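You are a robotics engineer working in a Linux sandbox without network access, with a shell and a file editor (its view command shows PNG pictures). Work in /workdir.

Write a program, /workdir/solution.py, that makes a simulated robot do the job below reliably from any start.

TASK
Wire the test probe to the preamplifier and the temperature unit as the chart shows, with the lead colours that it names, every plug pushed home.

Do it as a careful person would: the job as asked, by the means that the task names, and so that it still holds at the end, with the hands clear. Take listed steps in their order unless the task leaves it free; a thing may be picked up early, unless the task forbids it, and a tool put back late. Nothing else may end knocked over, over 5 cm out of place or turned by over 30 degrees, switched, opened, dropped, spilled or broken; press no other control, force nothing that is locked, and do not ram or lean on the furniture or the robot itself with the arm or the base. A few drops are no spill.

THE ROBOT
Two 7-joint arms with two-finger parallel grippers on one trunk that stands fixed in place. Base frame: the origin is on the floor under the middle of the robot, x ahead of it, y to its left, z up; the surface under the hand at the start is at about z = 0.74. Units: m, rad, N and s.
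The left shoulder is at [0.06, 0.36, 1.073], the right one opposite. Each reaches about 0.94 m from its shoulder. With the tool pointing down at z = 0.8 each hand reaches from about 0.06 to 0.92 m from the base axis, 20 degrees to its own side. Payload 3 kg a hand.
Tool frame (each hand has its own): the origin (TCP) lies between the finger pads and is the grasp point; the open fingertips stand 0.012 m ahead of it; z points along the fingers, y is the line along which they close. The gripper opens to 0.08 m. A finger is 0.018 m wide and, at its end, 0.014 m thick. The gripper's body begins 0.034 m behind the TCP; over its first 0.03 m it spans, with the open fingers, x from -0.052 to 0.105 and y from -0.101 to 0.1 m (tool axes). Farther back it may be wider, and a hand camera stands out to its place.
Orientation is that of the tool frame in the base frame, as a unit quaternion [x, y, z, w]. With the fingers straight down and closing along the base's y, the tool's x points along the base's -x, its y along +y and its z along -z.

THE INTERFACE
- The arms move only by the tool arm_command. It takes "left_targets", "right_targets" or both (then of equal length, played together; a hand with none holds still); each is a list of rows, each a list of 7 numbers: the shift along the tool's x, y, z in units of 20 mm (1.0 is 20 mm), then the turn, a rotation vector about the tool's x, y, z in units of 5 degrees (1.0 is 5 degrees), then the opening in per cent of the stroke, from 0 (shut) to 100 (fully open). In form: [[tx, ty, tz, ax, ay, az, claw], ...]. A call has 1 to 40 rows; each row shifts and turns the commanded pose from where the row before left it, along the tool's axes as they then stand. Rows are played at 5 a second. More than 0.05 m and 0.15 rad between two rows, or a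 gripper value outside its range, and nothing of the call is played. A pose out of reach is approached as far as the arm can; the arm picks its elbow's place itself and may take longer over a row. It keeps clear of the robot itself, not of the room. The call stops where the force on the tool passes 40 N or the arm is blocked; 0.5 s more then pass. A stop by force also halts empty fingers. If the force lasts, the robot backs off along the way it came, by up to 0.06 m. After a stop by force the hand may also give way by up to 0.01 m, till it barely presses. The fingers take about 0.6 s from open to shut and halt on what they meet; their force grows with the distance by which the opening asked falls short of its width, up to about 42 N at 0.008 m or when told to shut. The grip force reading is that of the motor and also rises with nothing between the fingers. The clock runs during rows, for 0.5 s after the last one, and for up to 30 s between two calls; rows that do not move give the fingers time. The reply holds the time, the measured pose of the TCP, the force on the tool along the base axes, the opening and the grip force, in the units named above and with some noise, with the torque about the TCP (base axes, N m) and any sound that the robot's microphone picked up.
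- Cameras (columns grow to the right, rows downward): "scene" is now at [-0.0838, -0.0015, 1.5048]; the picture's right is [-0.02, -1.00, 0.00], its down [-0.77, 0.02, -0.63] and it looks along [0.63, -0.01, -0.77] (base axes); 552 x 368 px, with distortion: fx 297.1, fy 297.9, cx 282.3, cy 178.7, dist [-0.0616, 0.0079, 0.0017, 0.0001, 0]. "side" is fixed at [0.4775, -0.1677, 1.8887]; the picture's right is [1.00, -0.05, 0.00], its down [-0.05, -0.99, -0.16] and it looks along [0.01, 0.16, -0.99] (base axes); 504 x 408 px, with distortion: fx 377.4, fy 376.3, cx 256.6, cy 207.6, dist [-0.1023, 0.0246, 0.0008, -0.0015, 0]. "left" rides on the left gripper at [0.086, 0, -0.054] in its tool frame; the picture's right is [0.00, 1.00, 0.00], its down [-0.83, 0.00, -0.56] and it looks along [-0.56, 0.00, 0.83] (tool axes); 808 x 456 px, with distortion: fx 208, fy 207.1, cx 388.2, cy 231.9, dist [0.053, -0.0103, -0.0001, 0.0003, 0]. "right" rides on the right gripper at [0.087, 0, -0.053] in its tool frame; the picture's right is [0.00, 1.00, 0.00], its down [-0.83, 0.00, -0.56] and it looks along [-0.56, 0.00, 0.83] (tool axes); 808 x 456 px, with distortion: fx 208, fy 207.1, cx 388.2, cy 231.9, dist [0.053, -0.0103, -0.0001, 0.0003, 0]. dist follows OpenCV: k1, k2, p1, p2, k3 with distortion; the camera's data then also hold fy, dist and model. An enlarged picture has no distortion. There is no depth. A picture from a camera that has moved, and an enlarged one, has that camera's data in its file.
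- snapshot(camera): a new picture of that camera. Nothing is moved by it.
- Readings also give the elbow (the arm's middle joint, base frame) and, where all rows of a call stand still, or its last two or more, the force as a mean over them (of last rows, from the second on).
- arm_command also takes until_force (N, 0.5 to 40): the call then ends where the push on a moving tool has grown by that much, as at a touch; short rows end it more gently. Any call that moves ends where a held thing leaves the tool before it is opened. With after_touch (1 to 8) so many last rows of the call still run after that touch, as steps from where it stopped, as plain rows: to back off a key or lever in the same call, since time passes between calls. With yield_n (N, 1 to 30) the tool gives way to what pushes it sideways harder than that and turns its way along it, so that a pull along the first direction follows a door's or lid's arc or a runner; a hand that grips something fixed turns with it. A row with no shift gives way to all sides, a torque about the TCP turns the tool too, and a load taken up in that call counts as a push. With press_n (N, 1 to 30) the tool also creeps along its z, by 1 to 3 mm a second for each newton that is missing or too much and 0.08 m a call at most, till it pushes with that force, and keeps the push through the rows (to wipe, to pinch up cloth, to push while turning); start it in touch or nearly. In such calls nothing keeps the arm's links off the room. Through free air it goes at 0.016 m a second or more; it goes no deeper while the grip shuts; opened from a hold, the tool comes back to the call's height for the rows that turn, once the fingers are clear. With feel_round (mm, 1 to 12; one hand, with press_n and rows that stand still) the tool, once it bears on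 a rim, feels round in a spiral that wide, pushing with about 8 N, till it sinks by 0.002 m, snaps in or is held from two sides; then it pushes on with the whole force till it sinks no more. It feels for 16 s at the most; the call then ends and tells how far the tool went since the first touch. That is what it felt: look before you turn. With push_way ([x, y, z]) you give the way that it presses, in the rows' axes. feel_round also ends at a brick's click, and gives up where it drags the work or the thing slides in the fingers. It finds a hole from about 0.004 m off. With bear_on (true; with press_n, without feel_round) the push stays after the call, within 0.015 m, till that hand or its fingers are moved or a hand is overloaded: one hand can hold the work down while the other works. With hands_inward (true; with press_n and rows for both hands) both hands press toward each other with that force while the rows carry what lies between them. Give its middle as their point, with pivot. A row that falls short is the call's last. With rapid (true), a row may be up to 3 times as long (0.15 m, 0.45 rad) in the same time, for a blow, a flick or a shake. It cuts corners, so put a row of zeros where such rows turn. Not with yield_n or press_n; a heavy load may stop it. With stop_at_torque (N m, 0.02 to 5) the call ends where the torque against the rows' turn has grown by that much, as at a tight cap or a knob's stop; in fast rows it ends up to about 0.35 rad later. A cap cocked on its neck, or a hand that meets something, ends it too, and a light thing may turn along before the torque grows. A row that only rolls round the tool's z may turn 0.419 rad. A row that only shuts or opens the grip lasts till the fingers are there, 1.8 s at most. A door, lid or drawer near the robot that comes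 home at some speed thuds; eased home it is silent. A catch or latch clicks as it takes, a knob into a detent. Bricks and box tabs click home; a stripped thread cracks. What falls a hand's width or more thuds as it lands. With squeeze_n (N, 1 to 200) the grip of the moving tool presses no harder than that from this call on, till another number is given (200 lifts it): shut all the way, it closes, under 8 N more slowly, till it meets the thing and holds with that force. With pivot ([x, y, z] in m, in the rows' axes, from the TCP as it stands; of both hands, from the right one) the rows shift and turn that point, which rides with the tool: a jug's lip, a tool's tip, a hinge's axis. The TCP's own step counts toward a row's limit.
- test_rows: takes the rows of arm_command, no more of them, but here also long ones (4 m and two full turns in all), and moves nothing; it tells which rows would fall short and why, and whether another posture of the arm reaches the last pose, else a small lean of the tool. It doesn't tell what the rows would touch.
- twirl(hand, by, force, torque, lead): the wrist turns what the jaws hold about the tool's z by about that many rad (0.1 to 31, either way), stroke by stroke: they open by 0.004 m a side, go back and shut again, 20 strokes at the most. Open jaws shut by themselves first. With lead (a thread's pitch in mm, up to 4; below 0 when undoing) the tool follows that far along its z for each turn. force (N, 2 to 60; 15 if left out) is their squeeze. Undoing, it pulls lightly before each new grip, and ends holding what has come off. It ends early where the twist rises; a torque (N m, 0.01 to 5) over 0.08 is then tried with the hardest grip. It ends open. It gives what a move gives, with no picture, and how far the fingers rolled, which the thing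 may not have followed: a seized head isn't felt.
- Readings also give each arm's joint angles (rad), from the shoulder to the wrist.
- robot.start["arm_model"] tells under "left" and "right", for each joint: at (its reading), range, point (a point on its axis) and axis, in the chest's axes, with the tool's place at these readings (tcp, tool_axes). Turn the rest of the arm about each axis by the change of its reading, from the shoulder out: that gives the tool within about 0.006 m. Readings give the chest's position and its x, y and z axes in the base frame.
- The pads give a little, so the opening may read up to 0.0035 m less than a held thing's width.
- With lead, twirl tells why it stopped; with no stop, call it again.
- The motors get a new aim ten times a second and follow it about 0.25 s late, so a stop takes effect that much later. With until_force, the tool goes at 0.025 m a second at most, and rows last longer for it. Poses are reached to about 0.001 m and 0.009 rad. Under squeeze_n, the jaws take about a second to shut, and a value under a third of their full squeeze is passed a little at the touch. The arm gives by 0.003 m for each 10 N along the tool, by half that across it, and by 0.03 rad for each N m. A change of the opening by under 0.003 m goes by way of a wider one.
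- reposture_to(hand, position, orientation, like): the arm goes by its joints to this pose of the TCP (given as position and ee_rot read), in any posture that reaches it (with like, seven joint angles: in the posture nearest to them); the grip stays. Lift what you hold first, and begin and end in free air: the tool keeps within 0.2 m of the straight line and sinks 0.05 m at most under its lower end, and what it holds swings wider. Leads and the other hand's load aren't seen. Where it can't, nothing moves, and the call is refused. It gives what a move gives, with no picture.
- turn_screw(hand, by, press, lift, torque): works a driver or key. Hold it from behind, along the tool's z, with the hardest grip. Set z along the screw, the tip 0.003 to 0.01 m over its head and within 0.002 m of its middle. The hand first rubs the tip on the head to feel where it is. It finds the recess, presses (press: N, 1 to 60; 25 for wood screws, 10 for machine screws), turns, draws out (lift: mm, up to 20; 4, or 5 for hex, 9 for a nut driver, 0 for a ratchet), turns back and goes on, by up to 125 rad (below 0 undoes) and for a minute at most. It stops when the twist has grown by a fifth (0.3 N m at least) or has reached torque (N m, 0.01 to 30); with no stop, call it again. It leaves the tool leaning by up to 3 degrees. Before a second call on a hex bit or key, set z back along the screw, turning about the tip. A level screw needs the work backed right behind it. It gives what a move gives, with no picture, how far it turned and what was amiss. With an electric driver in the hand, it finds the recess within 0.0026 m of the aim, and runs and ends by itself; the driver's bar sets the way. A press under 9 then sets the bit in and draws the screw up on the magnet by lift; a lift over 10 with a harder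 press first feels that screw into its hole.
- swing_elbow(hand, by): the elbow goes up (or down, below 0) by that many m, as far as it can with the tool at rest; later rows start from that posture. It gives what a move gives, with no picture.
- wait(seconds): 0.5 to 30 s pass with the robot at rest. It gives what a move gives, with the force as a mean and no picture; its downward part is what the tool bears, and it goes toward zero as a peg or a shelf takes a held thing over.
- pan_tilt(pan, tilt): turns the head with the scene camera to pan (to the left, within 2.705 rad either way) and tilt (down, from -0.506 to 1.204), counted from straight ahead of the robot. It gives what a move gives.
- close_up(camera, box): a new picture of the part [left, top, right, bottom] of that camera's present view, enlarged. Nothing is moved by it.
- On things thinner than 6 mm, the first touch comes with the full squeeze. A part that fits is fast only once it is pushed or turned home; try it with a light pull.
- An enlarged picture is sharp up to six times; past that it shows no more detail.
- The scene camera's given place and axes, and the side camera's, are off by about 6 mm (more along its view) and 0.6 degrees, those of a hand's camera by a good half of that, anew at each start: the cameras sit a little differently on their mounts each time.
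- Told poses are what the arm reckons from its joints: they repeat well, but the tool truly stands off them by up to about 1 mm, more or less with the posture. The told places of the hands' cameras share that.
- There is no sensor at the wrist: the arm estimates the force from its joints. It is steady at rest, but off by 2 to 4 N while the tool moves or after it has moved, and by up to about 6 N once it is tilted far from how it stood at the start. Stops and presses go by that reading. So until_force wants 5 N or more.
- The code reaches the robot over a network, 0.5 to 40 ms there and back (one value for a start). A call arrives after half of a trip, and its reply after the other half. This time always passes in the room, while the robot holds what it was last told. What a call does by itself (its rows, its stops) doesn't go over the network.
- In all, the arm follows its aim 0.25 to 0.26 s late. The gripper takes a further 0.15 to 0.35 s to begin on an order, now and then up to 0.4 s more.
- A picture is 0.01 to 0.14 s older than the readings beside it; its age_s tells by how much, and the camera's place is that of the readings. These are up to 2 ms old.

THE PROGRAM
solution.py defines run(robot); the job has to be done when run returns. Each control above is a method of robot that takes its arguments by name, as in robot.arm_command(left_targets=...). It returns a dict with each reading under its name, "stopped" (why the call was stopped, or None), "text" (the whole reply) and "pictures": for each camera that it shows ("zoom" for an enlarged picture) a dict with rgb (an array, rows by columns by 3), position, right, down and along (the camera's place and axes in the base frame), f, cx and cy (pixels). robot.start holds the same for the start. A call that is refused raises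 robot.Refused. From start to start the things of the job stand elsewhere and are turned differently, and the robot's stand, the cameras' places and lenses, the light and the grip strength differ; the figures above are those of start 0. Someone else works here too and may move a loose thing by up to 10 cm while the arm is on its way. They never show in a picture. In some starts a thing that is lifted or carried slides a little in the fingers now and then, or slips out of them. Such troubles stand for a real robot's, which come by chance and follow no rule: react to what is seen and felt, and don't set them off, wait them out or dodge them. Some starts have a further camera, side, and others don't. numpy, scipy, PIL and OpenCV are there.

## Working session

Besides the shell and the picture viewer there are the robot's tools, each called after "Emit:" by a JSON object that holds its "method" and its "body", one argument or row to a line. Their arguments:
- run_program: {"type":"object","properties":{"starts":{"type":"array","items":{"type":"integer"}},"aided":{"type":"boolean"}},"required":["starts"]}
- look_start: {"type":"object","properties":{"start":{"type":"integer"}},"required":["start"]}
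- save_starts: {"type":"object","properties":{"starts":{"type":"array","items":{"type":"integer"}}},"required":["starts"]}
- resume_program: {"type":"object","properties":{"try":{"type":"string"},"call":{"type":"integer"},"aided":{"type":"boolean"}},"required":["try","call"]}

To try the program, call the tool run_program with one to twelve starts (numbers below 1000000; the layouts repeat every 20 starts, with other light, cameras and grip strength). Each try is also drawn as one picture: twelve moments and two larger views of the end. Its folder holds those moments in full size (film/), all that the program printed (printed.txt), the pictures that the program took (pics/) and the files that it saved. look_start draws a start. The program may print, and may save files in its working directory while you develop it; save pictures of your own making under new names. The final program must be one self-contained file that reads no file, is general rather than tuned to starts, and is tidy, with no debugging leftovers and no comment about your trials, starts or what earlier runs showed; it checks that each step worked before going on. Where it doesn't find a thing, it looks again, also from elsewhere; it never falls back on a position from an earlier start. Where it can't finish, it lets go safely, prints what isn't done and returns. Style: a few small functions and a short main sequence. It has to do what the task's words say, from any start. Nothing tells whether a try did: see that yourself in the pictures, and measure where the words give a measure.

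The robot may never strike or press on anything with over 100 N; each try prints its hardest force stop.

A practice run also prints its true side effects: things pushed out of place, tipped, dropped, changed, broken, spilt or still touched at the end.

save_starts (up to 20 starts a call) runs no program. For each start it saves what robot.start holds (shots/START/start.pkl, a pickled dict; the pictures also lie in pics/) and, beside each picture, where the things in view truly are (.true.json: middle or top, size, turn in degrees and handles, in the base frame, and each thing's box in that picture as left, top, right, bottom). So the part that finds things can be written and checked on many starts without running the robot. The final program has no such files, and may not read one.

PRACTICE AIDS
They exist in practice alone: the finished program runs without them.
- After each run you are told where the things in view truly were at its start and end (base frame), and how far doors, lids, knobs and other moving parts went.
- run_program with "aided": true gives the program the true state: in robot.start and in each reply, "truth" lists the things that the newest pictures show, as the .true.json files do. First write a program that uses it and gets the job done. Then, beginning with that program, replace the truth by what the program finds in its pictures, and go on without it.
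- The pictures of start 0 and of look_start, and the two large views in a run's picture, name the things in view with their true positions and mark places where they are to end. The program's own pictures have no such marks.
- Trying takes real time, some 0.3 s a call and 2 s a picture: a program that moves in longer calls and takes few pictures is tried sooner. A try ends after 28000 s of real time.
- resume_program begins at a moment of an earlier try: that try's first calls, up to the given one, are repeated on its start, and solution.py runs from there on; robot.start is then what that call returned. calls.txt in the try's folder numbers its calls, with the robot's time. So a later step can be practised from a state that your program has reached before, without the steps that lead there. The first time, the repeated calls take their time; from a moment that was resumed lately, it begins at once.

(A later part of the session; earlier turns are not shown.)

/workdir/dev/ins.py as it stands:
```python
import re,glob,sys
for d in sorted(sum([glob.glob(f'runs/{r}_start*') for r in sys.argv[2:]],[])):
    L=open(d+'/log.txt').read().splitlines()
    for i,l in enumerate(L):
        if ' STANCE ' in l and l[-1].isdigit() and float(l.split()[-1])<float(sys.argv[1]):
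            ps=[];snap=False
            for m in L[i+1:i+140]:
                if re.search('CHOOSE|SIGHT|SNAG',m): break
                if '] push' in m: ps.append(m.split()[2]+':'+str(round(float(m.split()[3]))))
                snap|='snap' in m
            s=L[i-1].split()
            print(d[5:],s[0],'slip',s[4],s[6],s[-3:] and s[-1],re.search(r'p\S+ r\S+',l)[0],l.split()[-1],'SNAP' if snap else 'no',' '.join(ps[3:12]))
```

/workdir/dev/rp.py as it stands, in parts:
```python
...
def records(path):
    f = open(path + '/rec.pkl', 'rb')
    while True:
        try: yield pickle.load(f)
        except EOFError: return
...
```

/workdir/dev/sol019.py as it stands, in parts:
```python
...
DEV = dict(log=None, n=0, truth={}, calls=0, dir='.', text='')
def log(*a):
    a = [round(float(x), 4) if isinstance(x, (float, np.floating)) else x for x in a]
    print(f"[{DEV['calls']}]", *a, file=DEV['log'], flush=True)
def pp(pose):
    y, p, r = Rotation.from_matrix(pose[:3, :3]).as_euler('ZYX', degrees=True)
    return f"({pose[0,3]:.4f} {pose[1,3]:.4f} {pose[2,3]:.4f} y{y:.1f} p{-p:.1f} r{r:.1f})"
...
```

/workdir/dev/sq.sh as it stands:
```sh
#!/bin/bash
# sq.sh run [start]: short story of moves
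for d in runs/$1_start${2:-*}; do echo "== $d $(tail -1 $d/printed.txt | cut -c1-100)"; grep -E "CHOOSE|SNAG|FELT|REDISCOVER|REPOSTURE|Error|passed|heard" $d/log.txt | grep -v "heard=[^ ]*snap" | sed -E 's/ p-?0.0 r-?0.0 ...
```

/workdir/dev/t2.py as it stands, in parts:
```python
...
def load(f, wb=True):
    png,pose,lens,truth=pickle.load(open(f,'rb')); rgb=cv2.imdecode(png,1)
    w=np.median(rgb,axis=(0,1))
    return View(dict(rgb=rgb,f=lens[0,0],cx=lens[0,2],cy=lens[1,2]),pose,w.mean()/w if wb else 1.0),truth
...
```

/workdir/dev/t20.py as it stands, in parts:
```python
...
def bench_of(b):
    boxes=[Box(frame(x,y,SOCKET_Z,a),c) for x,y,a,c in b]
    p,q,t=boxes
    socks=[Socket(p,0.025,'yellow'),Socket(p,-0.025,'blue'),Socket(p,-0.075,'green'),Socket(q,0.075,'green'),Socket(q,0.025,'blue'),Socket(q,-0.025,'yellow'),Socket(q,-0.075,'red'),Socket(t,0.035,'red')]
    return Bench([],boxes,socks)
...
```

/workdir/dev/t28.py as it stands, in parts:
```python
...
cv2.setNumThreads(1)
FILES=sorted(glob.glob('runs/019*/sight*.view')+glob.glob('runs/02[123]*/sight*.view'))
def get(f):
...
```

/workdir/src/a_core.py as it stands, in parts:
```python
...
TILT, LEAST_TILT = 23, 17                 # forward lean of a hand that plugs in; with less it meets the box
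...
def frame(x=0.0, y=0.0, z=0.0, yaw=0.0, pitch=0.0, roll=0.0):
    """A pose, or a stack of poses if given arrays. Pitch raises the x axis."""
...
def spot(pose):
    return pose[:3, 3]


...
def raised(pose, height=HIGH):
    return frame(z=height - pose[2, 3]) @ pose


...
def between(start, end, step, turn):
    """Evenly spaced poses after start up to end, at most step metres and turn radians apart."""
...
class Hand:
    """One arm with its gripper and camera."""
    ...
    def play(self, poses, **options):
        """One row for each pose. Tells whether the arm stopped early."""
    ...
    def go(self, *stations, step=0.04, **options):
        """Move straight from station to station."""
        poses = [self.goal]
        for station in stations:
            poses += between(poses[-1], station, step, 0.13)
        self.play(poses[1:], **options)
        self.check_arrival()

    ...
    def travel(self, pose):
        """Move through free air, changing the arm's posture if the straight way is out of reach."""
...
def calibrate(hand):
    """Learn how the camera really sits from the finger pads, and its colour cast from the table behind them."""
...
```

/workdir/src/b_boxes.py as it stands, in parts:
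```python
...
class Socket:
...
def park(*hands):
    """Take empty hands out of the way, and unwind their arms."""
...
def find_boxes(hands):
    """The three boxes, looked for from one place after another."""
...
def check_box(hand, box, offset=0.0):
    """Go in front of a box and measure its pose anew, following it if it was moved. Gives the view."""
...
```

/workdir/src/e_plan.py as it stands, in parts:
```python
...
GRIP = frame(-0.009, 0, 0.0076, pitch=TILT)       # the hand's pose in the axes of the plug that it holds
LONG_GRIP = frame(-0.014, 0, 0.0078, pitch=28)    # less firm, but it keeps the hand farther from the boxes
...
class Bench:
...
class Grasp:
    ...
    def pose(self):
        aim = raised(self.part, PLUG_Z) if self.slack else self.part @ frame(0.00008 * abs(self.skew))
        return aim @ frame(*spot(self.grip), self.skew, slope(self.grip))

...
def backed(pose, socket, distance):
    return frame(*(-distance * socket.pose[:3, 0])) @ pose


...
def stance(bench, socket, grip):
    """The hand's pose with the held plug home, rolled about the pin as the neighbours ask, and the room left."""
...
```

```bash
cd /workdir && cat dev/t2.py | head -40; cat dev/pic.py; cat dev/build.py; cat dev/x_restart.py; python3 -c "
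import json
L=json.load(open('dev/layouts.json'))
for k in sorted(L,key=int): print(k,[[round(v,3) for v in b] for b in L[k]])"
```

```text
import sys,glob,pickle,json,re,time; sys.path.insert(0,'.'); sys.path.insert(0,'dev')
import solution as S
from solution import *
S.DEV['log']=sys.stdout
def load(f, wb=True):
    png,pose,lens,truth=pickle.load(open(f,'rb')); rgb=cv2.imdecode(png,1)
    w=np.median(rgb,axis=(0,1))
    return View(dict(rgb=rgb,f=lens[0,0],cx=lens[0,2],cy=lens[1,2]),pose,w.mean()/w if wb else 1.0),truth
if __name__=='__main__':
  for d in sorted(glob.glob('runs/011_*')):
    boxes=[Box(*b) for b in pickle.load(open(d+'/boxes.pkl','rb'))]
    v,_=load(d+'/chart_hand.view',False)
    x,y=spot(boxes[0].pose)[:2]
    rows=chart_rows(v,frame(x+0.27,y,0.94,pitch=-30))
    print(d,[(c,len(a),len(b)) for c,(a,b) in rows.items()])
    try: name_sockets(rows,boxes)
    except Snag as e: print(e)
import sys; sys.path.insert(0,'dev')
from rp import *
# pic.py cols width run:call[,call...] ...   montage of the first picture at or after each call (negative: at or before)
cols,w=int(sys.argv[1]),int(sys.argv[2]); ims=[]
for a in sys.argv[3:]:
    run,calls=a.split(':'); run=run.replace('/','_start'); rec=list(records('runs/'+run))
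    for c in calls.split(','):
        i=abs(int(c)); st=-1 if c[0]=='-' else 1; i=min(i,len(rec)-1)
        while not rec[i][2]['pictures']: i+=st
        p=list(dec(rec[i][2])['pictures'].values())[0]['rgb']
        s=min(w/p.shape[1],w*0.565/p.shape[0]); p=cv2.resize(p,None,fx=s,fy=s,interpolation=cv2.INTER_AREA)[::-1,::-1]
        im=np.zeros((int(w*0.565)+2,w+2,3),np.uint8); im[:p.shape[0],:p.shape[1]]=p
        cv2.putText(im,f'{run[:3]}/{run[9:]}:{i}',(4,16),0,0.5,(255,0,255),1); ims.append(im)
while len(ims)%cols: ims.append(ims[0]*0)
cv2.imwrite('v/m.jpg',np.vstack([np.hstack(ims[i:i+cols]) for i in range(0,len(ims),cols)])[...,::-1])
import sys, re, glob
# build.py [final] [files...]
args = sys.argv[1:]
final = 'final' in args
files = [a for a in args if a.endswith('.py')] or sorted(glob.glob('src/*.py'))
src = ''.join(open(f).read() for f in files)
if final:
    src = ''.join(l for l in src.splitlines(True) if not l.lstrip().startswith('#D')).rstrip() + '\n'
else:
    src = re.sub(r'^(\s*)#D ', r'\1', src, flags=re.M) + open('dev/tail.py').read()
open('solution.py', 'w').write(src)
print(len(src.splitlines()), 'lines')

_choose = choose
def choose(bench, plugs, pieces):
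    half = [c for c in HUES if len(bench.open_sockets(c)) == 1]
    if half and half[0] not in DEV.setdefault('done', []):
        DEV['done'].append(half[0]); return _choose(bench, [], [])
    return _choose(bench, plugs, pieces)
0 [[0.626, 0.17, 8.0, 4], [0.638, -0.094, 5.6, 4], [0.653, -0.303, -14.8, 2]]
1 [[0.631, 0.285, 1.7, 4], [0.634, 0.015, 0.4, 4], [0.62, -0.216, -13.0, 2]]
2 [[0.57, 0.229, 9.4, 4], [0.593, -0.012, -1.6, 4], [0.594, -0.248, -7.5, 2]]
3 [[0.576, 0.333, 1.3, 4], [0.588, 0.082, 0.2, 4], [0.585, -0.149, 0.9, 2]]
4 [[0.571, 0.18, -5.4, 4], [0.585, -0.085, 0.2, 4], [0.571, -0.323, -4.9, 2]]
5 [[0.614, 0.268, -3.0, 4], [0.607, 0.014, 2.0, 4], [0.644, -0.213, -14.3, 2]]
6 [[0.564, 0.276, 0.4, 4], [0.581, 0.018, -4.4, 4], [0.627, -0.2, -19.7, 2]]
7 [[0.587, 0.269, -2.7, 4], [0.595, 0.011, 3.5, 4], [0.59, -0.197, -18.1, 2]]
8 [[0.679, 0.227, 2.7, 4], [0.696, -0.028, -1.1, 4], [0.738, -0.253, 0.8, 2]]
9 [[0.562, 0.131, 5.5, 4], [0.576, -0.119, 4.2, 4], [0.581, -0.356, -2.5, 2]]
10 [[0.565, 0.165, 0.1, 4], [0.585, -0.085, -0.1, 4], [0.664, -0.292, -10.7, 2]]
11 [[0.726, 0.284, 9.8, 4], [0.709, 0.033, -0.1, 4], [0.746, -0.192, 0.0, 2]]
12 [[0.717, 0.299, 4.4, 4], [0.719, 0.048, 2.3, 4], [0.715, -0.167, 3.2, 2]]
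13 [[0.686, 0.209, 0.3, 4], [0.694, -0.035, 2.8, 4], [0.718, -0.248, 2.9, 2]]
14 [[0.621, 0.116, 3.6, 4], [0.607, -0.138, 0.6, 4], [0.649, -0.347, -0.8, 2]]
15 [[0.566, 0.105, -2.0, 4], [0.573, -0.146, 4.2, 4], [0.613, -0.339, -35.3, 2]]
16 [[0.71, 0.12, 1.9, 4], [0.728, -0.128, -1.7, 4], [0.72, -0.357, 2.9, 2]]
17 [[0.614, 0.215, 0.4, 4], [0.635, -0.027, -1.4, 4], [0.623, -0.253, -2.0, 2]]
18 [[0.616, 0.13, 4.2, 4], [0.624, -0.136, 8.4, 4], [0.662, -0.354, -23.8, 2]]
19 [[0.668, 0.102, 7.0, 4], [0.688, -0.145, -3.5, 4], [0.729, -0.353, -23.0, 2]]
```

```bash
cd /workdir && python3 dev/t20.py; python3 dev/ins.py 0.005 023 | cut -c1-220
```

```text
23  | 24: h-10.1 r-10.1 d-10.1 T28.5 | 28: h-7.3 r-7.3 d-7.3 T23.9 | 32: h-5.7 r-4.8 d-4.8 T16.6 | 36: h-5.7 r-2.5 d-2.5 T9.6 | 38: h-5.7 r-1.5 d-1.5 T6.1 | 40: h-5.7 r-0.5 d-0.5 T2.6 | 42: h-5.7 r0.3 d0.3 T-0.7
28  | 24: h-12.7 r-9.2 d-9.2 T28.4 | 28: h-9.8 r-6.2 d-6.2 T21.4 | 32: h-7.2 r-3.9 d-3.9 T14.3 | 36: h-4.8 r-1.4 d-1.4 T7.3 | 38: h-3.7 r-0.1 d-0.1 T3.9 | 40: h-2.7 r1.2 d1.2 T0.5 | 42: h-1.8 r2.5 d2.5 T-2.8
15  | 24: h-8.1 r-7.3 d-7.3 T29.3 | 28: h-11.1 r-4.9 d-4.9 T27.8 | 32: h-11.2 r-2.4 d-2.4 T20.6 | 36: h-11.2 r0.1 d0.1 T13.3 | 38: h-11.2 r1.4 d1.4 T9.7 | 40: h-11.2 r2.8 d2.8 T6.2 | 42: h-11.2 r3.8 d3.8 T2.7
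20  | 24: h-8.4 r-8.4 d-8.4 T28.9 | 28: h-5.6 r-5.6 d-5.6 T25.6 | 32: h-4.0 r-3.1 d-3.1 T18.3 | 36: h-4.0 r-1.0 d-1.0 T11.1 | 38: h-4.0 r0.0 d0.0 T7.6 | 40: h-4.0 r1.2 d1.2 T4.1 | 42: h-4.0 r2.8 d2.8 T0.7
35  | 24: h-16.8 r-12.9 d-12.9 T24.6 | 28: h-13.7 r-9.7 d-9.7 T17.5 | 32: h-10.9 r-6.4 d-6.4 T10.5 | 36: h-8.4 r-3.4 d-3.4 T3.7 | 38: h-7.2 r-2.0 d-2.0 T0.4 | 40: h-6.1 r-0.6 d-0.6 T-2.9 | 42: h-5.1 r0.6 d0.6 T-6.1
23  | 24: h-10.1 r-10.1 d-10.1 T28.5 | 28: h-7.3 r-7.3 d-7.3 T23.9 | 32: h-5.7 r-4.8 d-4.8 T16.6 | 36: h-5.7 r-2.5 d-2.5 T9.6 | 38: h-5.7 r-1.5 d-1.5 T6.1 | 40: h-5.7 r-0.5 d-0.5 T2.6 | 42: h-5.7 r0.3 d0.3 T-0.7
28  | 24: h-12.7 r-9.2 d-9.2 T28.4 | 28: h-9.8 r-6.2 d-6.2 T21.4 | 32: h-7.2 r-3.9 d-3.9 T14.3 | 36: h-4.8 r-1.4 d-1.4 T7.3 | 38: h-3.7 r-0.1 d-0.1 T3.9 | 40: h-2.7 r1.2 d1.2 T0.5 | 42: h-1.8 r2.5 d2.5 T-2.8
15  | 24: h-8.1 r-7.3 d-7.3 T29.3 | 28: h-11.1 r-4.9 d-4.9 T27.8 | 32: h-11.2 r-2.4 d-2.4 T20.6 | 36: h-11.2 r0.1 d0.1 T13.3 | 38: h-11.2 r1.4 d1.4 T9.7 | 40: h-11.2 r2.8 d2.8 T6.2 | 42: h-11.2 r3.8 d3.8 T2.7
20  | 24: h-8.4 r-8.4 d-8.4 T28.9 | 28: h-5.6 r-5.6 d-5.6 T25.6 | 32: h-4.0 r-3.1 d-3.1 T18.3 | 36: h-4.0 r-1.0 d-1.0 T11.1 | 38: h-4.0 r0.0 d0.0 T7.6 | 40: h-4.0 r1.2 d1.2 T4.1 | 42: h-4.0 r2.8 d2.8 T0.7
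35  | 24: h-16.8 r-12.9 d-12.9 T24.6 | 28: h-13.7 r-9.7 d-9.7 T17.5 | 32: h-10.9 r-6.4 d-6.4 T10.5 | 36: h-8.4 r-3.4 d-3.4 T3.7 | 38: h-7.2 r-2.0 d-2.0 T0.4 | 40: h-6.1 r-0.6 d-0.6 T-2.9 | 42: h-5.1 r0.6 d0.6 T-6.1
[-0.022   0.0595  0.034 ] -2.7 [[ 0.5968 -0.2509  0.8443]]
[-0.11   0.012  0.052] 1.3 [[ 0.5149 -0.2174  0.7943]]
[-0.022  0.051  0.034] 1.4 [[ 0.593  -0.2562  0.8388]]
[-0.022  0.068  0.034] 2.8 [[ 0.6006 -0.2455  0.8498]]
[ 0.052  -0.016   0.0465] 4.9 [[ 0.5949 -0.3564  0.8308]]
[-0.022   0.0595  0.034 ] 1.2 [[ 0.5788 -0.2381  0.8443]]
[-0.01   0.039  0.023] 2.5 [[ 0.5842 -0.2579  0.828 ]]
[-0.022  0.068  0.034] 2.8 [[ 0.5826 -0.2328  0.8498]]
[0.    0.051 0.034] 4.9 [[ 0.5871 -0.2601  0.8468]]
[0.     0.0595 0.034 ] 5.2 [[ 0.5909 -0.2548  0.8522]]
023_start24 [507] slip -0.0005 p-0.0 tilt90 p28.0 r-2.3) 0.0033 SNAP 9.0:1 7.6:4 6.4:5 5.4:8 4.9:9 4.7:10 2.5:7 1.0:8 0.7:8
023_start25 [83] slip 0.0010 p2.0 tilt90 p25.0 r28.9) 0.0049 SNAP 9.1:1 7.7:2 6.1:5 5.0:8 4.5:10 4.3:11 2.1:9 1.2:9 0.4:9
023_start26 [133] slip 0.0005 p1.0 tilt89 p22.3 r39.4) 0.0049 SNAP 8.8:1 7.3:3 6.1:6 4.9:8 4.2:11 2.6:9 2.2:8 0.7:8 0.3:8
023_start26 [457] slip -0.0003 p3.0 tilt92 p27.0 r11.2) 0.0006 SNAP 9.2:2 8.1:3 6.6:6 6.5:7 5.7:7 5.5:8 4.5:9 3.1:7 1.4:7
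023_start26 [508] slip 0.0007 p4.0 tilt92 p21.5 r0.0) 0.0045 SNAP 9.2:1 7.1:1 5.8:3 4.0:6 3.5:8 3.1:9 2.3:10 2.3:10 0.1:9
023_start31 [294] slip -0.0001 p5.0 tilt96 p20.5 r0.0) 0.0044 SNAP 8.6:2 7.3:5 6.0:7 5.3:9 5.0:10 4.7:11 4.7:11 2.2:8 0.9:8
023_start35 [167] slip 0.0010 p1.0 tilt91 p21.1 r43.5) -0.0018 SNAP 9.0:1 7.8:4 6.3:6 5.4:9 4.9:11 3.3:10 2.7:10 1.5:9 1.0:9
023_start35 [222] slip 0.0002 p4.0 tilt91 p21.5 r-0.0) 0.0049 SNAP 9.1:0 7.4:1 6.3:4 5.1:6 3.9:8 3.4:10 2.1:7 0.3:8 -0.2:8
023_start35 [436] slip 0.0003 p16.0 tilt103 p17.0 r0.0) -0.0004 no 9.2:3 7.2:3 6.1:7 6.0:10 5.9:13 5.6:15 4.6:14
023_start35 [458] slip -0.0003 p12.0 tilt98 p17.0 r0.0) 0.0007 no 8.8:1 7.0:2 5.6:2 4.9:9 4.6:11 3.7:11 3.2:13 2.3:13 2.0:16
023_start35 [575] slip 0.0009 p4.0 tilt90 p21.5 r-0.0) 0.0043 SNAP 9.5:1 7.7:1 6.4:4 4.7:8 3.9:9 3.9:9 3.5:11 2.0:9 1.0:9
023_start39 [155] slip -0.0010 p-0.0 tilt90 p22.3 r39.4) 0.0045 SNAP 9.2:4 7.3:7 6.6:6 5.3:9 4.6:10 4.3:12 2.8:10 1.9:9 1.0:10
023_start39 [557] slip 0.0018 p9.0 tilt94 p17.0 r0.0) 0.0011 no 8.4:0 6.6:2 5.0:3 3.7:5 2.6:9 2.3:12 1.2:12 0.7:15 0.7:18
023_start39 [580] slip 0.0018 p9.0 tilt94 p17.0 r-0.0) -0.0001 no 8.8:0 6.3:1 4.6:1 4.2:6 4.0:10 3.9:12 2.9:14 2.7:14 0.7:13
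023_start39 [648] slip 0.0006 p8.0 tilt96 p17.5 r-0.0) 0.0027 SNAP 9.3:-1 8.2:0 6.5:1 4.8:5 3.7:8 2.3:6 0.7:6 0.2:8 -0.5:8
023_start39 [699] slip 0.0018 p10.0 tilt95 p17.0 r-0.0) 0.0007 no 9.5:1 7.6:0 5.9:2 4.5:4 2.3:6 2.3:10 2.0:14 0.6:15 0.6:16
023_start39 [728] slip 0.0008 p10.0 tilt94 p17.0 r0.0) 0.0005 no 8.8:0 6.7:0 4.9:2 3.9:4 2.1:7 2.0:7 1.6:10 1.2:15 1.1:15
023_start39 [795] slip -0.0002 p9.0 tilt96 p17.0 r0.0) 0.0031 SNAP 8.7:2 7.1:4 6.0:6 4.8:9 3.9:11 2.6:9 1.5:9 0.8:8 -0.5:7
023_start39 [866] slip 0.0022 p13.0 tilt96 p17.0 r-0.0) -0.001 no 8.5:-2 6.4:0 5.7:6 5.4:8 4.6:9 3.7:12 3.3:14
023_start39 [888] slip 0.0020 p12.0 tilt95 p17.0 r-0.0) -0.0015 no 
```

```bash
cd /workdir && python3 dev/ins.py 0.003 022 | grep start35 | cut -c1-200; dev/sq.sh 022 35 | grep -v REPO | head -40; cat > dev/t30.py <<'E'
import sys; sys.path.insert(0,'dev')
from t20 import *
for n in ('15','19','18','6','10'):
    b=bench_of(L[n]); s=b.sockets[-1]; print(n)
    for x in (-0.009,-0.012,-0.014,-0.016):
        print(x,' '.join('p%d:%.1f'%(p,1000*stance(b,s,frame(x,0,0.0078,pitch=p))[1]) for p in range(19,32,2)))
b=bench_of(L['15']); s=b.sockets[-1]; p0=s.box.pose
for d in [(0,0,0),(0.01,0,0),(-0.01,0,0),(0,-0.01,0),(0,-0.02,0),(0,0,5),(0,0,10),(0,0,15)]:
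    s.box.pose=frame(d[0],d[1])@p0@frame(yaw=d[2]); print(d,round(1000*stance(b,s,LONG_GRIP)[1],1),round(1000*stance(b,s,GRIP)[1],1))
s.box.pose=p0; q=b.boxes[1]; q0=q.pose
for d in [(0.01,0,0),(0.02,0,0),(0.03,0,0),(0,0.01,0)]:
    q.pose=frame(d[0],d[1])@q0; print('probe',d,round(1000*stance(b,s,LONG_GRIP)[1],1),round(1000*stance(b,s,GRIP)[1],1))
E
python3 dev/t30.py
```

```text
022_start35 [493] slip -0.0005 p-0.0 tilt90 p21.1 r43.5) -0.0028 no 
022_start35 [531] slip -0.0005 p1.0 tilt91 p21.1 r43.5) -0.0025 no 
022_start35 [569] slip -0.0003 p4.0 tilt92 p20.0 r43.2) -0.0019 no 
022_start35 [933] slip 0.0011 p7.0 tilt96 p18.5 r-0.0) 0.0024 SNAP 8.9:0 7.2:2 6.1:5 4.6:8 3.7:9 3.3:9 3.1:9 0.9:8 -0.3:8
022_start35 [1036] slip 0.0017 p1.0 tilt93 p21.1 r43.5) -0.004 no 
022_start35 [1074] slip -0.0012 p-4.0 tilt90 p22.2 r44.0) -0.0039 no 
022_start35 [1112] slip 0.0008 p-0.0 tilt90 p21.1 r43.5) -0.0033 no 
022_start35 [1150] slip 0.0001 p7.0 tilt94 p17.8 r42.5) -0.0015 no 
022_start35 [1273] slip 0.0020 p-0.0 tilt91 p21.1 r43.5) -0.0032 no 
== runs/022_start35 Not done: these leads are not wired: red
[58] CHOOSE -0.183 right plug red (0.495 -0.082 y-1.2) (0.578 -0.220)
[113] CHOOSE -7.056 right cable0.065 red (0.423 -0.318 0.742 y-14.5) clutter 0.003 None
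[143] CHOOSE -7.569 right LONG red (0.502 -0.347 y-4.6) skew 30 (0.633 -0.310)
[159]    t=264.1 r (0.589 -0.285 0.796 y-54.4 p21.2 r44.0) w=0.015 stopped in row 9 (right hand): the force on the tool passed its
[166] SNAG the right arm did not arrive (stopped in row 9 (right hand): the force on the tool passed its limit at 40 N (the readin
[180] CHOOSE -6.825 right LONG red (0.495 -0.347 y-8.9) skew -30 (0.633 -0.311)
[196]    t=329.3 r (0.587 -0.286 0.794 y-53.8 p21.2 r44.1) w=0.015 stopped in row 9 (right hand): the force on the tool passed its
[203] SNAG the right arm did not arrive (stopped in row 9 (right hand): the force on the tool passed its limit at 40 N (the readin
[217] CHOOSE -6.583 right LONG red (0.495 -0.349 y-9.3) skew -30 (0.633 -0.311)
[240] SNAG the right arm did not arrive (stopped in row 9 (right hand): force
[254] CHOOSE -6.364 right LONG red (0.497 -0.359 y-15.7) skew -30 (0.633 -0.311)
[277] SNAG the right arm did not arrive (stopped in row 9 (right hand): force
[291] CHOOSE -4.792 right LONG red (0.497 -0.345 y-7.9) skew 30 (0.633 -0.311)
[314] SNAG the right arm did not arrive (stopped in row 9 (right hand): force
[328] CHOOSE -4.136 right LONG red (0.494 -0.347 y-6.6) skew 30 (0.633 -0.311)
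[344]    t=590.7 r (0.588 -0.285 0.797 y-54.0 p21.3 r42.8) w=0.015 stopped in row 9 (right hand): the force on the tool passed its
[351] SNAG the right arm did not arrive (stopped in row 9 (right hand): the force on the tool passed its limit at 40 N (the readin
[365] CHOOSE -4.225 right LONG red (0.498 -0.347 y-7.7) skew -30 (0.633 -0.311)
[381]    t=653.8 r (0.587 -0.285 0.793 y-54.1 p20.9 r43.5) w=0.015 stopped in row 9 (right hand): the force on the tool passed its
[388] SNAG the right arm did not arrive (stopped in row 9 (right hand): the force on the tool passed its limit at 40 N (the readin
[402] CHOOSE -2.957 right LONG red (0.492 -0.346 y-6.2) skew 45 (0.633 -0.311)
[425] SNAG the right arm did not arrive (stopped in row 9 (right hand): force
[439] CHOOSE -2.806 right LONG red (0.494 -0.345 y-4.7) skew 30 (0.633 -0.311)
[455]    t=780.6 r (0.588 -0.284 0.796 y-54.7 p21.2 r43.1) w=0.015 stopped in row 9 (right hand): the force on the tool passed its
[462] SNAG the right arm did not arrive (stopped in row 9 (right hand): the force on the tool passed its limit at 40 N (the readin
[476] CHOOSE -2.536 right LONG red (0.497 -0.346 y-5.6) skew 30 (0.633 -0.311)
[500] SNAG there is no room for the hand
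[514] CHOOSE -1.783 right LONG red (0.496 -0.346 y-6.5) skew 30 (0.633 -0.311)
[538] SNAG there is no room for the hand
[552] CHOOSE -1.080 right LONG red (0.495 -0.345 y-8.8) skew 30 (0.632 -0.310)
[576] SNAG there is no room for the hand
[590] CHOOSE -0.551 right LONG red (0.491 -0.345 y-4.7) skew 45 (0.633 -0.311)
[606]    t=1033.7 r (0.585 -0.285 0.792 y-54.4 p20.8 r43.9) w=0.015 stopped in row 9 (right hand): the force on the tool passed it
[613] SNAG the right arm did not arrive (stopped in row 9 (right hand): the force on the tool passed its limit at 40 N (the readin
[627] CHOOSE -0.132 right LONG red (0.494 -0.346 y-6.5) skew 45 (0.633 -0.311)
[643]    t=1100.1 r (0.585 -0.286 0.792 y-54.2 p21.1 r43.6) w=0.015 stopped in row 9 (right hand): the force on the tool passed it
[650] SNAG the right arm did not arrive (stopped in row 9 (right hand): the force on the tool passed its limit at 40 N (the readin
[666] CHOOSE 0.068 right plug yellow (0.464 -0.146 y7.0) (0.576 -0.171)
[720] CHOOSE -9.004 left plug yellow (0.450 -0.014 y34.2) (0.567 0.130)
15
-0.009 p19:-7.9 p21:-7.8 p23:-5.7 p25:-3.5 p27:-2.2 p29:-3.2 p31:-4.1
-0.012 p19:-7.0 p21:-4.9 p23:-2.7 p25:-2.7 p27:-3.8 p29:-4.7 p31:-4.7
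-0.014 p19:-5.0 p21:-2.9 p23:-2.9 p25:-3.2 p27:-3.1 p29:-3.2 p31:-4.1
-0.016 p19:-3.0 p21:-1.9 p23:-1.8 p25:-1.7 p27:-2.2 p29:-3.2 p31:-4.1
19
-0.009 p19:-5.8 p21:-5.4 p23:-5.3 p25:-3.5 p27:-1.2 p29:1.1 p31:0.1
-0.012 p19:-5.8 p21:-4.9 p23:-2.7 p25:-0.5 p27:1.8 p29:1.4 p31:0.4
-0.014 p19:-5.0 p21:-2.9 p23:-0.7 p25:1.5 p27:2.4 p29:1.4 p31:0.4
-0.016 p19:-3.0 p21:-0.9 p23:1.3 p25:3.3 p27:2.4 p29:1.4 p31:0.4
18
-0.009 p19:-2.9 p21:-3.2 p23:-2.2 p25:-2.8 p27:-1.2 p29:1.1 p31:3.4
-0.012 p19:-2.9 p21:-3.2 p23:-2.2 p25:-0.5 p27:1.8 p29:4.1 p31:6.4
-0.014 p19:-2.9 p21:-2.9 p23:-0.7 p25:1.5 p27:3.8 p29:6.1 p31:6.9
-0.016 p19:-3.0 p21:-0.9 p23:1.3 p25:3.5 p27:5.8 p29:8.0 p31:7.2
6
-0.009 p19:-4.3 p21:-4.0 p23:-3.7 p25:-3.5 p27:-1.2 p29:1.1 p31:3.4
-0.012 p19:-4.3 p21:-4.0 p23:-2.7 p25:-0.5 p27:1.8 p29:4.1 p31:3.8
-0.014 p19:-4.3 p21:-2.9 p23:-0.7 p25:1.5 p27:3.8 p29:4.8 p31:3.8
-0.016 p19:-3.0 p21:-0.9 p23:1.3 p25:3.5 p27:5.8 p29:4.8 p31:3.8
10
-0.009 p19:-4.3 p21:-4.0 p23:-3.7 p25:-3.5 p27:-1.2 p29:1.1 p31:3.4
-0.012 p19:-4.3 p21:-4.0 p23:-2.7 p25:-0.5 p27:1.8 p29:4.1 p31:3.8
-0.014 p19:-4.3 p21:-2.9 p23:-0.7 p25:1.5 p27:3.8 p29:4.8 p31:3.7
-0.016 p19:-3.0 p21:-0.9 p23:1.3 p25:3.5 p27:5.8 p29:4.8 p31:3.7
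(0, 0, 0) -3.1 -5.7
(0.01, 0, 0) -4.8 -6.0
(-0.01, 0, 0) -2.7 -5.7
(0, -0.01, 0) -1.5 -5.7
(0, -0.02, 0) 1.5 -5.4
(0, 0, 5) -2.4 -5.7
(0, 0, 10) -1.4 -5.7
(0, 0, 15) 2.5 -5.4
probe (0.01, 0, 0) -2.7 -5.7
probe (0.02, 0, 0) 1.5 -5.7
probe (0.03, 0, 0) 4.9 -5.0
probe (0, 0.01, 0) -1.5 -5.7
```

```bash
cd /workdir && cp -r src dev/src_v5 && cat > dev/x_nudge.py <<'E'

def run(robot):
    hands = [Hand(robot, "left"), Hand(robot, "right")]
    for hand in hands:
        hand.travel(frame(0.38, hand.pose[1, 3], 1.12))
    for hand in hands:
        calibrate(hand)
        park(hand)
    boxes = find_boxes(hands)
    box, hand = boxes[2], hands[1]
    socket = Socket(box, 0.035, 'red')
    bench = Bench(hands, boxes, [socket])
    for z, lift in ((0.02, 0.0), (0.02, 0.15), (0.005, 0.0)):
        check_box(hand, box)
        ready = box.pose @ frame(-0.018, -0.058, z, pitch=TILT + (8 if z < 0.01 else 0))
        hand.opening = 0
        hand.go(raised(ready))
        hand.go(ready, step=0.01, until_force=15)
        rest = hand.force
        for i in range(12):
            hand.play([frame(z=lift * 0.002) @ backed(hand.goal, socket, -0.002)] * 3)
            load = box.pose[:3, :3].T @ (hand.force - rest)
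            log('NP', i, np.round(load, 1), np.round(spot(inv(box.pose) @ hand.pose) * 1000, 1), DEV['reply']['right_ft_torque'])
            if norm(load) > 30: break
        hand.go(ready, raised(ready), step=0.02)
        was = box.pose
        check_box(hand, box)
        log('NUDGE', pp(was), pp(box.pose), stance(bench, socket, LONG_GRIP)[1])
E
python3 dev/build.py src/*.py dev/x_nudge.py
```

```text
1330 lines
```

Emit:
{"method": "run_program", "body": {
  "starts": [35],
  "aided": true
}}

```text
start 35: the program ran to its end; ended at 116 s after 104 calls; force stops 6, the hardest at 40 N; side effects: none; picture: runs/024_start35/film.png
truly, at the start (base frame, m): blue lead middle [0.311, 0.163, 0.743]; blue plug middle [0.452, 0.199, 0.748], turned -102.0 degrees; blue plug middle [0.424, 0.071, 0.748], turned -102.0 degrees; red lead middle [0.366, -0.012, 0.743]; red plug middle [0.497, 0.051, 0.748], turned -91.0 degrees; red plug middle [0.495, -0.081, 0.748], turned -91.0 degrees; yellow lead middle [0.344, -0.228, 0.743]; yellow plug middle [0.468, -0.151, 0.748], turned -85.0 degrees; yellow plug middle [0.479, -0.283, 0.748], turned -85.0 degrees; green lead middle [0.318, -0.478, 0.743]; green plug middle [0.391, -0.352, 0.748], turned -57.0 degrees; green plug middle [0.463, -0.463, 0.748], turned -57.0 degrees; temperature unit middle [0.673, -0.383, 0.793], turned -125.0 degrees; wiring chart middle [0.834, 0.152, 0.903], turned -90.0 degrees; preamplifier middle [0.64, 0.104, 0.793], turned -92.0 degrees; test probe middle [0.643, -0.141, 0.88], turned -86.0 degrees
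truly, at the end (base frame, m): blue lead middle [0.311, 0.163, 0.743]; blue plug middle [0.452, 0.199, 0.748], turned -102.0 degrees; blue plug middle [0.424, 0.071, 0.748], turned -102.0 degrees; red lead middle [0.366, -0.012, 0.743]; red plug middle [0.497, 0.051, 0.748], turned -91.0 degrees; red plug middle [0.495, -0.081, 0.748], turned -91.0 degrees; yellow lead middle [0.344, -0.228, 0.743]; yellow plug middle [0.468, -0.151, 0.748], turned -85.0 degrees; yellow plug middle [0.479, -0.283, 0.748], turned -85.0 degrees; green lead middle [0.318, -0.478, 0.743]; green plug middle [0.391, -0.352, 0.748], turned -57.0 degrees; green plug middle [0.463, -0.463, 0.748], turned -57.0 degrees; temperature unit middle [0.68, -0.389, 0.793], turned -121.0 degrees; test probe middle [0.643, -0.141, 0.88], turned -86.0 degrees; preamplifier middle [0.64, 0.104, 0.793], turned -92.0 degrees
```

```bash
cd /workdir && grep -E " NP |NUDGE|passed" runs/024_start35/log.txt | cut -c1-330 | sed -E 's/err=.*stopped/stopped/'; python3 dev/pic.py 2 600 024_start35:-60,-104
```

```text
[47] NP 0 [ 0.6 -0.7 -0.5] [-14.9 -58.   20.7] [0.08, 0.26, 0.16]
[48] NP 1 [-0.5 -0.2 -2.6] [-13.1 -58.2  20.6] [-0.11, 0.25, 0.13]
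[49] NP 2 [-6.8 -0.9 -1.5] [-13.  -58.2  20.6] [-0.08, 0.24, 0.13]
[50] NP 3 [-13.8  -3.6  -1.1] [-12.9 -58.2  20.7] [-0.07, 0.18, 0.1]
[51] NP 4 [-17.5  -3.1  -0.6] [-12.9 -58.2  20.7] [-0.09, 0.18, 0.11]
[52]    t=63.0 r (0.5692 -0.3787 0.8060 y-36.0 p22.5 r0.0) stopped in row 2 (right hand): the force on the tool passed its limit at 40 N (the reading 
[52] NP 5 [-0.5  0.3 -2.2] [-12.8 -57.8  20.9] [-0.07, 0.1, 0.08]
[53] NP 6 [-7.  -1.   0.1] [-12.7 -57.8  20.4] [0.05, 0.16, 0.16]
[54] NP 7 [-13.2  -2.2   0. ] [-12.8 -57.6  20.3] [0.14, 0.29, 0.16]
[55] NP 8 [-18.4  -3.1   1.1] [-11.7 -58.2  20.4] [0.07, 0.24, 0.25]
[56]    t=67.3 r (0.5702 -0.3803 0.8059 y-35.7 p22.1 r-0.0) stopped in row 2 (right hand): the force on the tool passed its limit at 40 N (the reading 
[56] NP 9 [-1.1 -0.5 -1.3] [-11.1 -58.5  20.8] [-0.07, 0.24, 0.16]
[57] NP 10 [-7.3 -3.1  1.3] [-11.  -58.3  20.8] [-0.05, 0.15, 0.17]
[58] NP 11 [-14.7  -3.9   3. ] [-10.9 -58.2  20.9] [0.01, 0.19, 0.16]
[62] NUDGE (0.6136 -0.3394 0.7851 y-36.0 p-0.0 r0.0) (0.6135 -0.3417 0.7845 y-35.1 p-0.0 r0.0) -0.003
[68] NP 0 [ 0.4  0.4 -0.2] [-15.9 -57.6  20. ] [0.04, 0.13, 0.31]
[69] NP 1 [ 0.1 -0.4 -0.3] [-14.3 -57.6  20.4] [0.06, 0.02, 0.24]
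[70] NP 2 [-2.9  0.  -0.9] [-12.9 -57.4  20.3] [0.05, 0.17, 0.23]
[71] NP 3 [-9.5 -0.3 -1. ] [-12.7 -56.7  20.8] [0.06, 0.19, 0.24]
[72] NP 4 [-12.2  -0.1  -0.2] [-12.4 -56.7  20.9] [0.16, 0.42, 0.27]
[73] NP 5 [-15.   -2.5  -0.9] [-11.3 -56.7  21.3] [0.28, 0.1, 0.29]
[74] NP 6 [-13.9  -2.   -0.7] [ -9.  -58.1  21.5] [0.06, 0.28, 0.34]
[75] NP 7 [-17.7  -2.9  -1.7] [ -7.8 -58.1  21.4] [-0.09, 0.13, 0.4]
[76]    t=87.5 r (0.5742 -0.3853 0.8065 y-34.5 p22.5 r-0.0) stopped in row 2 (right hand): the force on the tool passed its limit at 40 N (the reading 
[76] NP 8 [-0.6 -0.2 -1.8] [ -6.8 -58.3  21.8] [-0.06, 0.09, 0.18]
[77] NP 9 [-6.2 -1.3 -0.9] [ -6.6 -58.2  21.8] [-0.03, 0.15, 0.27]
[78] NP 10 [-13.1  -2.2   0.7] [ -6.4 -58.1  21.9] [0.03, 0.27, 0.31]
[79]    t=90.9 r (0.5754 -0.3869 0.8071 y-34.0 p22.1 r-0.1) stopped in row 3 (right hand): the force on the tool passed its limit at 40 N (the reading 
[79] NP 11 [ 0.  -1.4 -0.4] [ -4.9 -58.9  22.4] [-0.05, 0.19, 0.05]
[83] NUDGE (0.6131 -0.3414 0.7847 y-34.9 p-0.0 r0.0) (0.6155 -0.3489 0.7844 y-32.3 p-0.0 r0.0) -0.0011
[89] NP 0 [-0.3  0.1  0.6] [-15.  -57.9   4.2] [-0.06, 0.15, 0.14]
[90] NP 1 [-4.7 -0.2 -0.4] [-14.6 -57.7   4.6] [-0.07, 0.0, 0.16]
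[91] NP 2 [-10.3  -0.8   0.6] [-14.5 -57.4   4.6] [-0.09, 0.17, 0.1]
[92] NP 3 [-14.8  -1.3   0.6] [-14.5 -57.4   4.5] [-0.02, 0.12, 0.14]
[93] NP 4 [-16.5  -3.2   0.8] [-12.5 -57.7   4.9] [-0.01, 0.13, 0.35]
[94]    t=106.2 r (0.5748 -0.3910 0.7901 y-32.0 p30.5 r-0.0) stopped in row 2 (right hand): the force on the tool passed its limit at 40 N (the reading 
[94] NP 5 [-0.8  0.4  0. ] [-11.9 -57.8   5.6] [-0.04, 0.16, 0.17]
[95] NP 6 [-7.3 -0.7  3. ] [-11.8 -57.8   5.5] [0.0, 0.17, 0.21]
[96] NP 7 [-15.1  -0.3   3.6] [-11.7 -57.7   5.6] [-0.06, 0.23, 0.24]
[97] NP 8 [-18.4  -1.    3.9] [-11.6 -57.6   5.6] [-0.06, 0.23, 0.27]
[98]    t=110.4 r (0.5756 -0.3917 0.7903 y-31.6 p30.2 r0.0) stopped in row 2 (right hand): the force on the tool passed its limit at 40 N (the reading 
[98] NP 9 [-1.3 -0.6  1.2] [-10.8 -57.9   5.8] [-0.08, 0.16, 0.21]
[99] NP 10 [-7.3 -0.   2.4] [-10.8 -57.9   5.8] [-0.07, 0.26, 0.21]
[100] NP 11 [-13.3  -1.6   3.1] [-10.6 -57.7   5.8] [-0.01, 0.3, 0.25]
[104] NUDGE (0.6157 -0.3485 0.7845 y-32.3 p-0.0 r0.0) (0.6164 -0.3518 0.7847 y-31.1 p-0.0 r0.0) 0.0013
```

View /workdir/runs/024_start35/film.png

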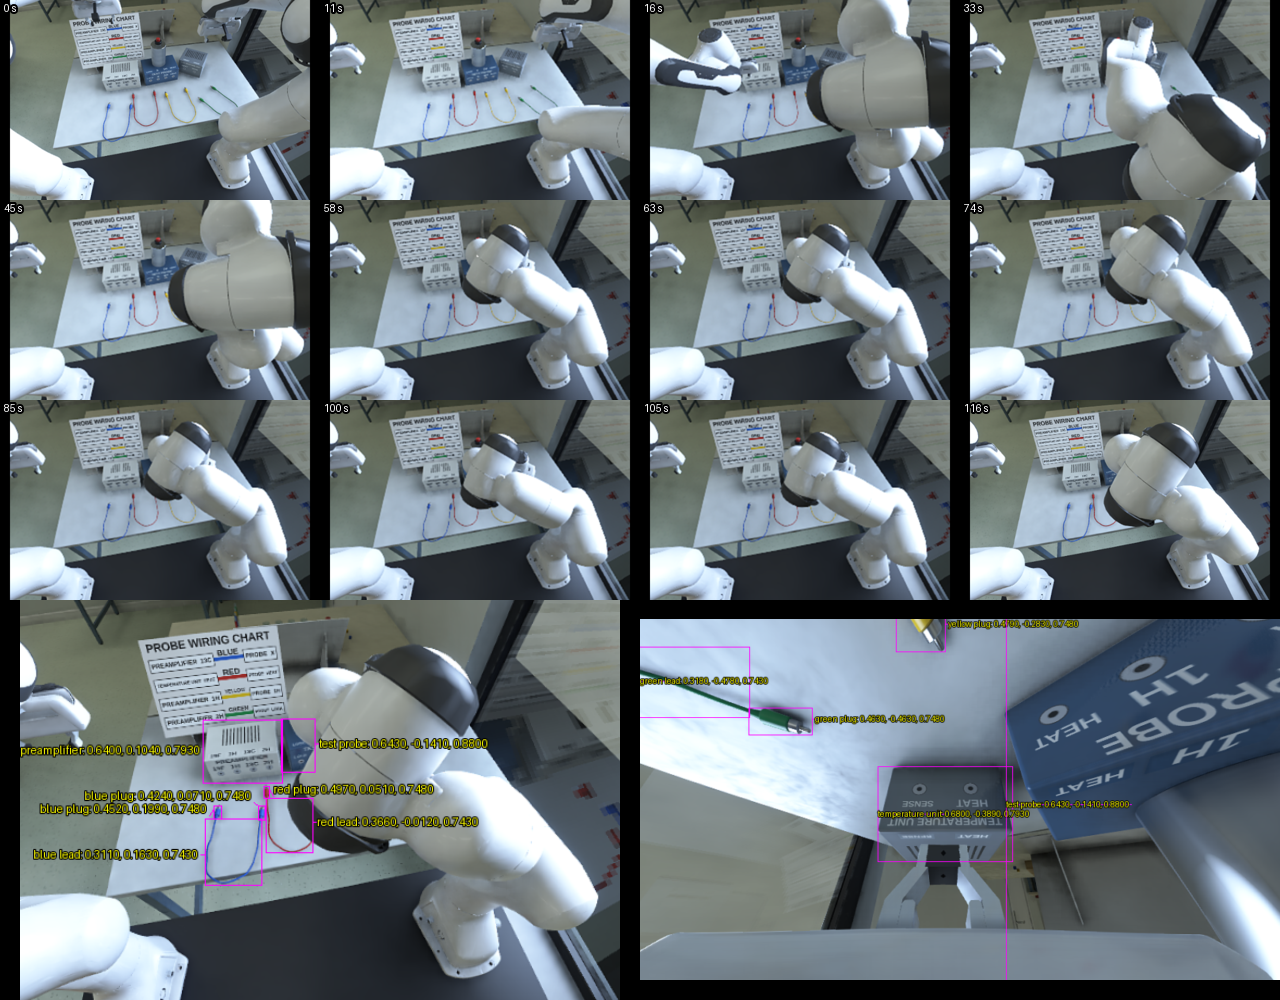

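```bash
cd /workdir && cat dev/rp.py | head -20; python3 - <<'E'
import sys; sys.path.insert(0,'dev')
from rp import *
rec=list(records('runs/024_start35'))
for i in (51,52,76):
    print(i,rec[i][2]['text'][:1500]); print()
E
```

```text
import sys, pickle, os, glob, json, cv2, numpy as np
sys.path.insert(0, '/workdir')
def records(path):
    f = open(path + '/rec.pkl', 'rb')
    while True:
        try: yield pickle.load(f)
        except EOFError: return
def dec(r):
    return dict(r, pictures={c: dict(p, rgb=cv2.imdecode(p['rgb'], 1)) for c, p in r['pictures'].items()})
class End(BaseException): pass
class Replay:
    replay = True
    class Refused(Exception): pass
    def __init__(s, path, S, until=10**9):
        s.rec = list(records(path)); s.start = dec(s.rec[0][2]); s.i = 0; s.S = S; s.until = until
    def __getattr__(s, name):
        def call(**kw):
            s.i += 1
            if s.i >= min(len(s.rec), s.until + 1) or s.rec[s.i][0] != name: raise End(f'at {s.i}: {name} vs {s.rec[s.i][0] if s.i < len(s.rec) else None}')
            s.S.DEV['calls'] = s.i
51 time: 62.2
left_position: [0.4199, 0.4301, 1.1001]
left_ee_rot: [0.001, 1.0, -0.001, 0.0]
left_wrist_force: [0.9, 2.0, 1.5]
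left_mean force: [0.76, 1.93, 1.53]
left_ft_torque: [-0.2, -0.07, 0.05]
left_gripper_width: 0.0801
left_grip_force: 0.1
left_joint angles: [0.115, -0.611, -0.271, 2.559, -0.166, 1.182, -0.047]
left_elbow: [-0.0528, 0.395, 1.377]
right_position: [0.5689, -0.3789, 0.8058]
right_ee_rot: [0.304, 0.932, -0.06, 0.187]
right_wrist_force: [-16.4, 7.1, 0.8]
right_mean force: [-16.41, 7.08, 0.73]
right_ft_torque: [-0.09, 0.18, 0.11]
right_gripper_width: 0.0
right_grip_force: 16.7
right_joint angles: [-1.854, -0.953, 2.094, 2.353, 1.581, 0.417, -0.347]
right_elbow: [0.207, -0.11, 1.222]
right joints allow a turn about the tool's z of: [2.269, -3.316]
chest position: [-0.0004, 0.0002, 1.0729]
chest axes: [[1.0, 0.0, 0.0004], [0.0, 1.0, -0.0002], [-0.0004, 0.0002, 1.0]]
head pan, tilt: [-0.194, 0.929]

52 time: 63.0
left_position: [0.4203, 0.4299, 1.1]
left_ee_rot: [0.001, 1.0, -0.001, 0.0]
left_wrist_force: [0.6, 1.3, 1.3]
left_ft_torque: [-0.27, -0.02, 0.06]
left_gripper_width: 0.0801
left_grip_force: 0.0
left_joint angles: [0.115, -0.611, -0.271, 2.559, -0.166, 1.182, -0.047]
left_elbow: [-0.053, 0.3949, 1.3777]
right_position: [0.5692, -0.3787, 0.806]
right_ee_rot: [0.303, 0.933, -0.06, 0.186]
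right_wrist_force: [-0.6, -0.2, -0.8]
right_ft_torque: [-0.07, 0.1, 0.08]
right_gripper_width: 0.0
right_grip_force: 0.1
right_joint angles: [-1.852, -0.951, 2.093, 2.353, 1.58, 0.419, -0.346]
right_elbow: [0.2071, -0.1099, 1.2231]
right joints allow a turn about the tool's z of: [2.269, -3.316]
chest position: [-0.0, -0.0, 1.0729]
chest axes: [[1.0, 0.0, 0.0], [0.0, 1.0, 0.0], [0.0, 0.0, 1.0]]
head pan, tilt: [-0.194, 0.929]
stops so far: 1, the hardest at 40 N
stopped in row 2 (right hand): the force on the tool passed its limit at 40 N (the readings are from after the stop); the commanded pose is now the measured one

76 time: 87.5
left_position: [0.4204, 0.43, 1.0999]
left_ee_rot: [0.001, 1.0, -0.001, 0.0]
left_wrist_force: [0.1, 1.9, 0.9]
left_ft_torque: [-0.2, -0.22, -0.05]
left_gripper_width: 0.0801
left_grip_force: 0.2
left_joint angles: [0.115, -0.611, -0.271, 2.559, -0.166, 1.182, -0.047]
left_elbow: [-0.0529, 0.395, 1.3779]
right_position: [0.5742, -0.3853, 0.8065]
right_ee_rot: [0.291, 0.937, -0.058, 0.186]
right_wrist_force: [-1.1, -0.4, -1.3]
right_ft_torque: [-0.06, 0.09, 0.18]
right_gripper_width: 0.0
right_grip_force: 0.2
right_joint angles: [-1.887, -0.941, 2.101, 2.339, 1.587, 0.414, -0.401]
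right_elbow: [0.2139, -0.116, 1.226]
right joints allow a turn about the tool's z of: [2.443, -3.142]
chest position: [-0.0, -0.0, 1.0729]
chest axes: [[1.0, 0.0, 0.0], [0.0, 1.0, 0.0], [0.0, 0.0, 1.0]]
head pan, tilt: [-0.194, 0.929]
stops so far: 3, the hardest at 40 N
stopped in row 2 (right hand): the force on the tool passed its limit at 40 N (the readings are from after the stop); the commanded pose is now the measured one
```

```bash
cd /workdir && grep -ho "passed its limit at [0-9]* N" runs/*/log.txt | sort | uniq -c; grep -ho "the hardest at [0-9]* N" runs/*/log.txt | sort | uniq -c; python3 - <<'E'
import sys; sys.path.insert(0,'dev')
from rp import *
import re,collections
C=collections.Counter()
for d in sorted(glob.glob('runs/02[2-4]*')+glob.glob('runs/019*')):
    try:
        for n,kw,r in records(d):
            if r.get('stopped'): C[re.sub(r'row \d+ \(\w+ hand\)','',r['stopped'])[:110]]+=1
    except Exception as e: print(d,e)
for k,v in C.most_common(30): print(v,k)
E
```

```text
     64 passed its limit at 40 N
   2488 the hardest at 40 N
40 stopped in : the force on the tool changed by as much as was asked; the commanded pose now lies on the row's l
26 stopped in : the force on the tool passed its limit at 40 N (the readings are from after the stop); the comman
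4 stopped in : it sank and bears again, or is held from two sides; the commanded pose is now the measured one
```

```bash
cd /workdir && python3 - <<'E'
from dev.sub import sub
s=open('dev/x_nudge.py').read()
i=s.index("    for z, lift in")
s=s[:i]+'''    for mode, opening, lift in (('step', 0.008, 0.0), ('step', 0.0, 0.35), ('press', 0.008, 0.0), ('slow', 0.008, 0.3)):
        check_box(hand, box)
        ready = box.pose @ frame(-0.018, -0.055, 0.012, pitch=TILT + 3)
        hand.opening = opening
        hand.go(raised(ready))
        hand.go(ready, step=0.01, until_force=15)
        rest = hand.force
        axis = box.pose[:3, 0]
        for i in range({'step': 12, 'press': 3, 'slow': 3}[mode]):
            if mode == 'step':
                hand.play([frame(z=lift * 0.002) @ backed(hand.goal, socket, -0.002)] * 3)
            elif mode == 'slow':
                hand.play(between(hand.goal, frame(z=lift * 0.008) @ backed(hand.goal, socket, -0.008), 0.0003, 1))
            else:
                hand.play([hand.goal] * 8, press_n=18, push_way=(axis @ hand.goal[:3, :3] * hand.FLIP).tolist())
                hand.goal = hand.pose
            load = box.pose[:3, :3].T @ (hand.force - rest)
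            log('NP', mode, i, np.round(load, 1), np.round(spot(inv(box.pose) @ hand.pose) * 1000, 1), bool(hand.stopped))
            if norm(load) > 30: break
        hand.go(ready, raised(ready), step=0.02)
        was = box.pose
        check_box(hand, box)
        log('NUDGE', pp(was), pp(box.pose), stance(bench, socket, LONG_GRIP)[1])
'''
open('dev/x_nudge.py','w').write(s)
E
python3 dev/build.py src/*.py dev/x_nudge.py
```

```text
1337 lines
```

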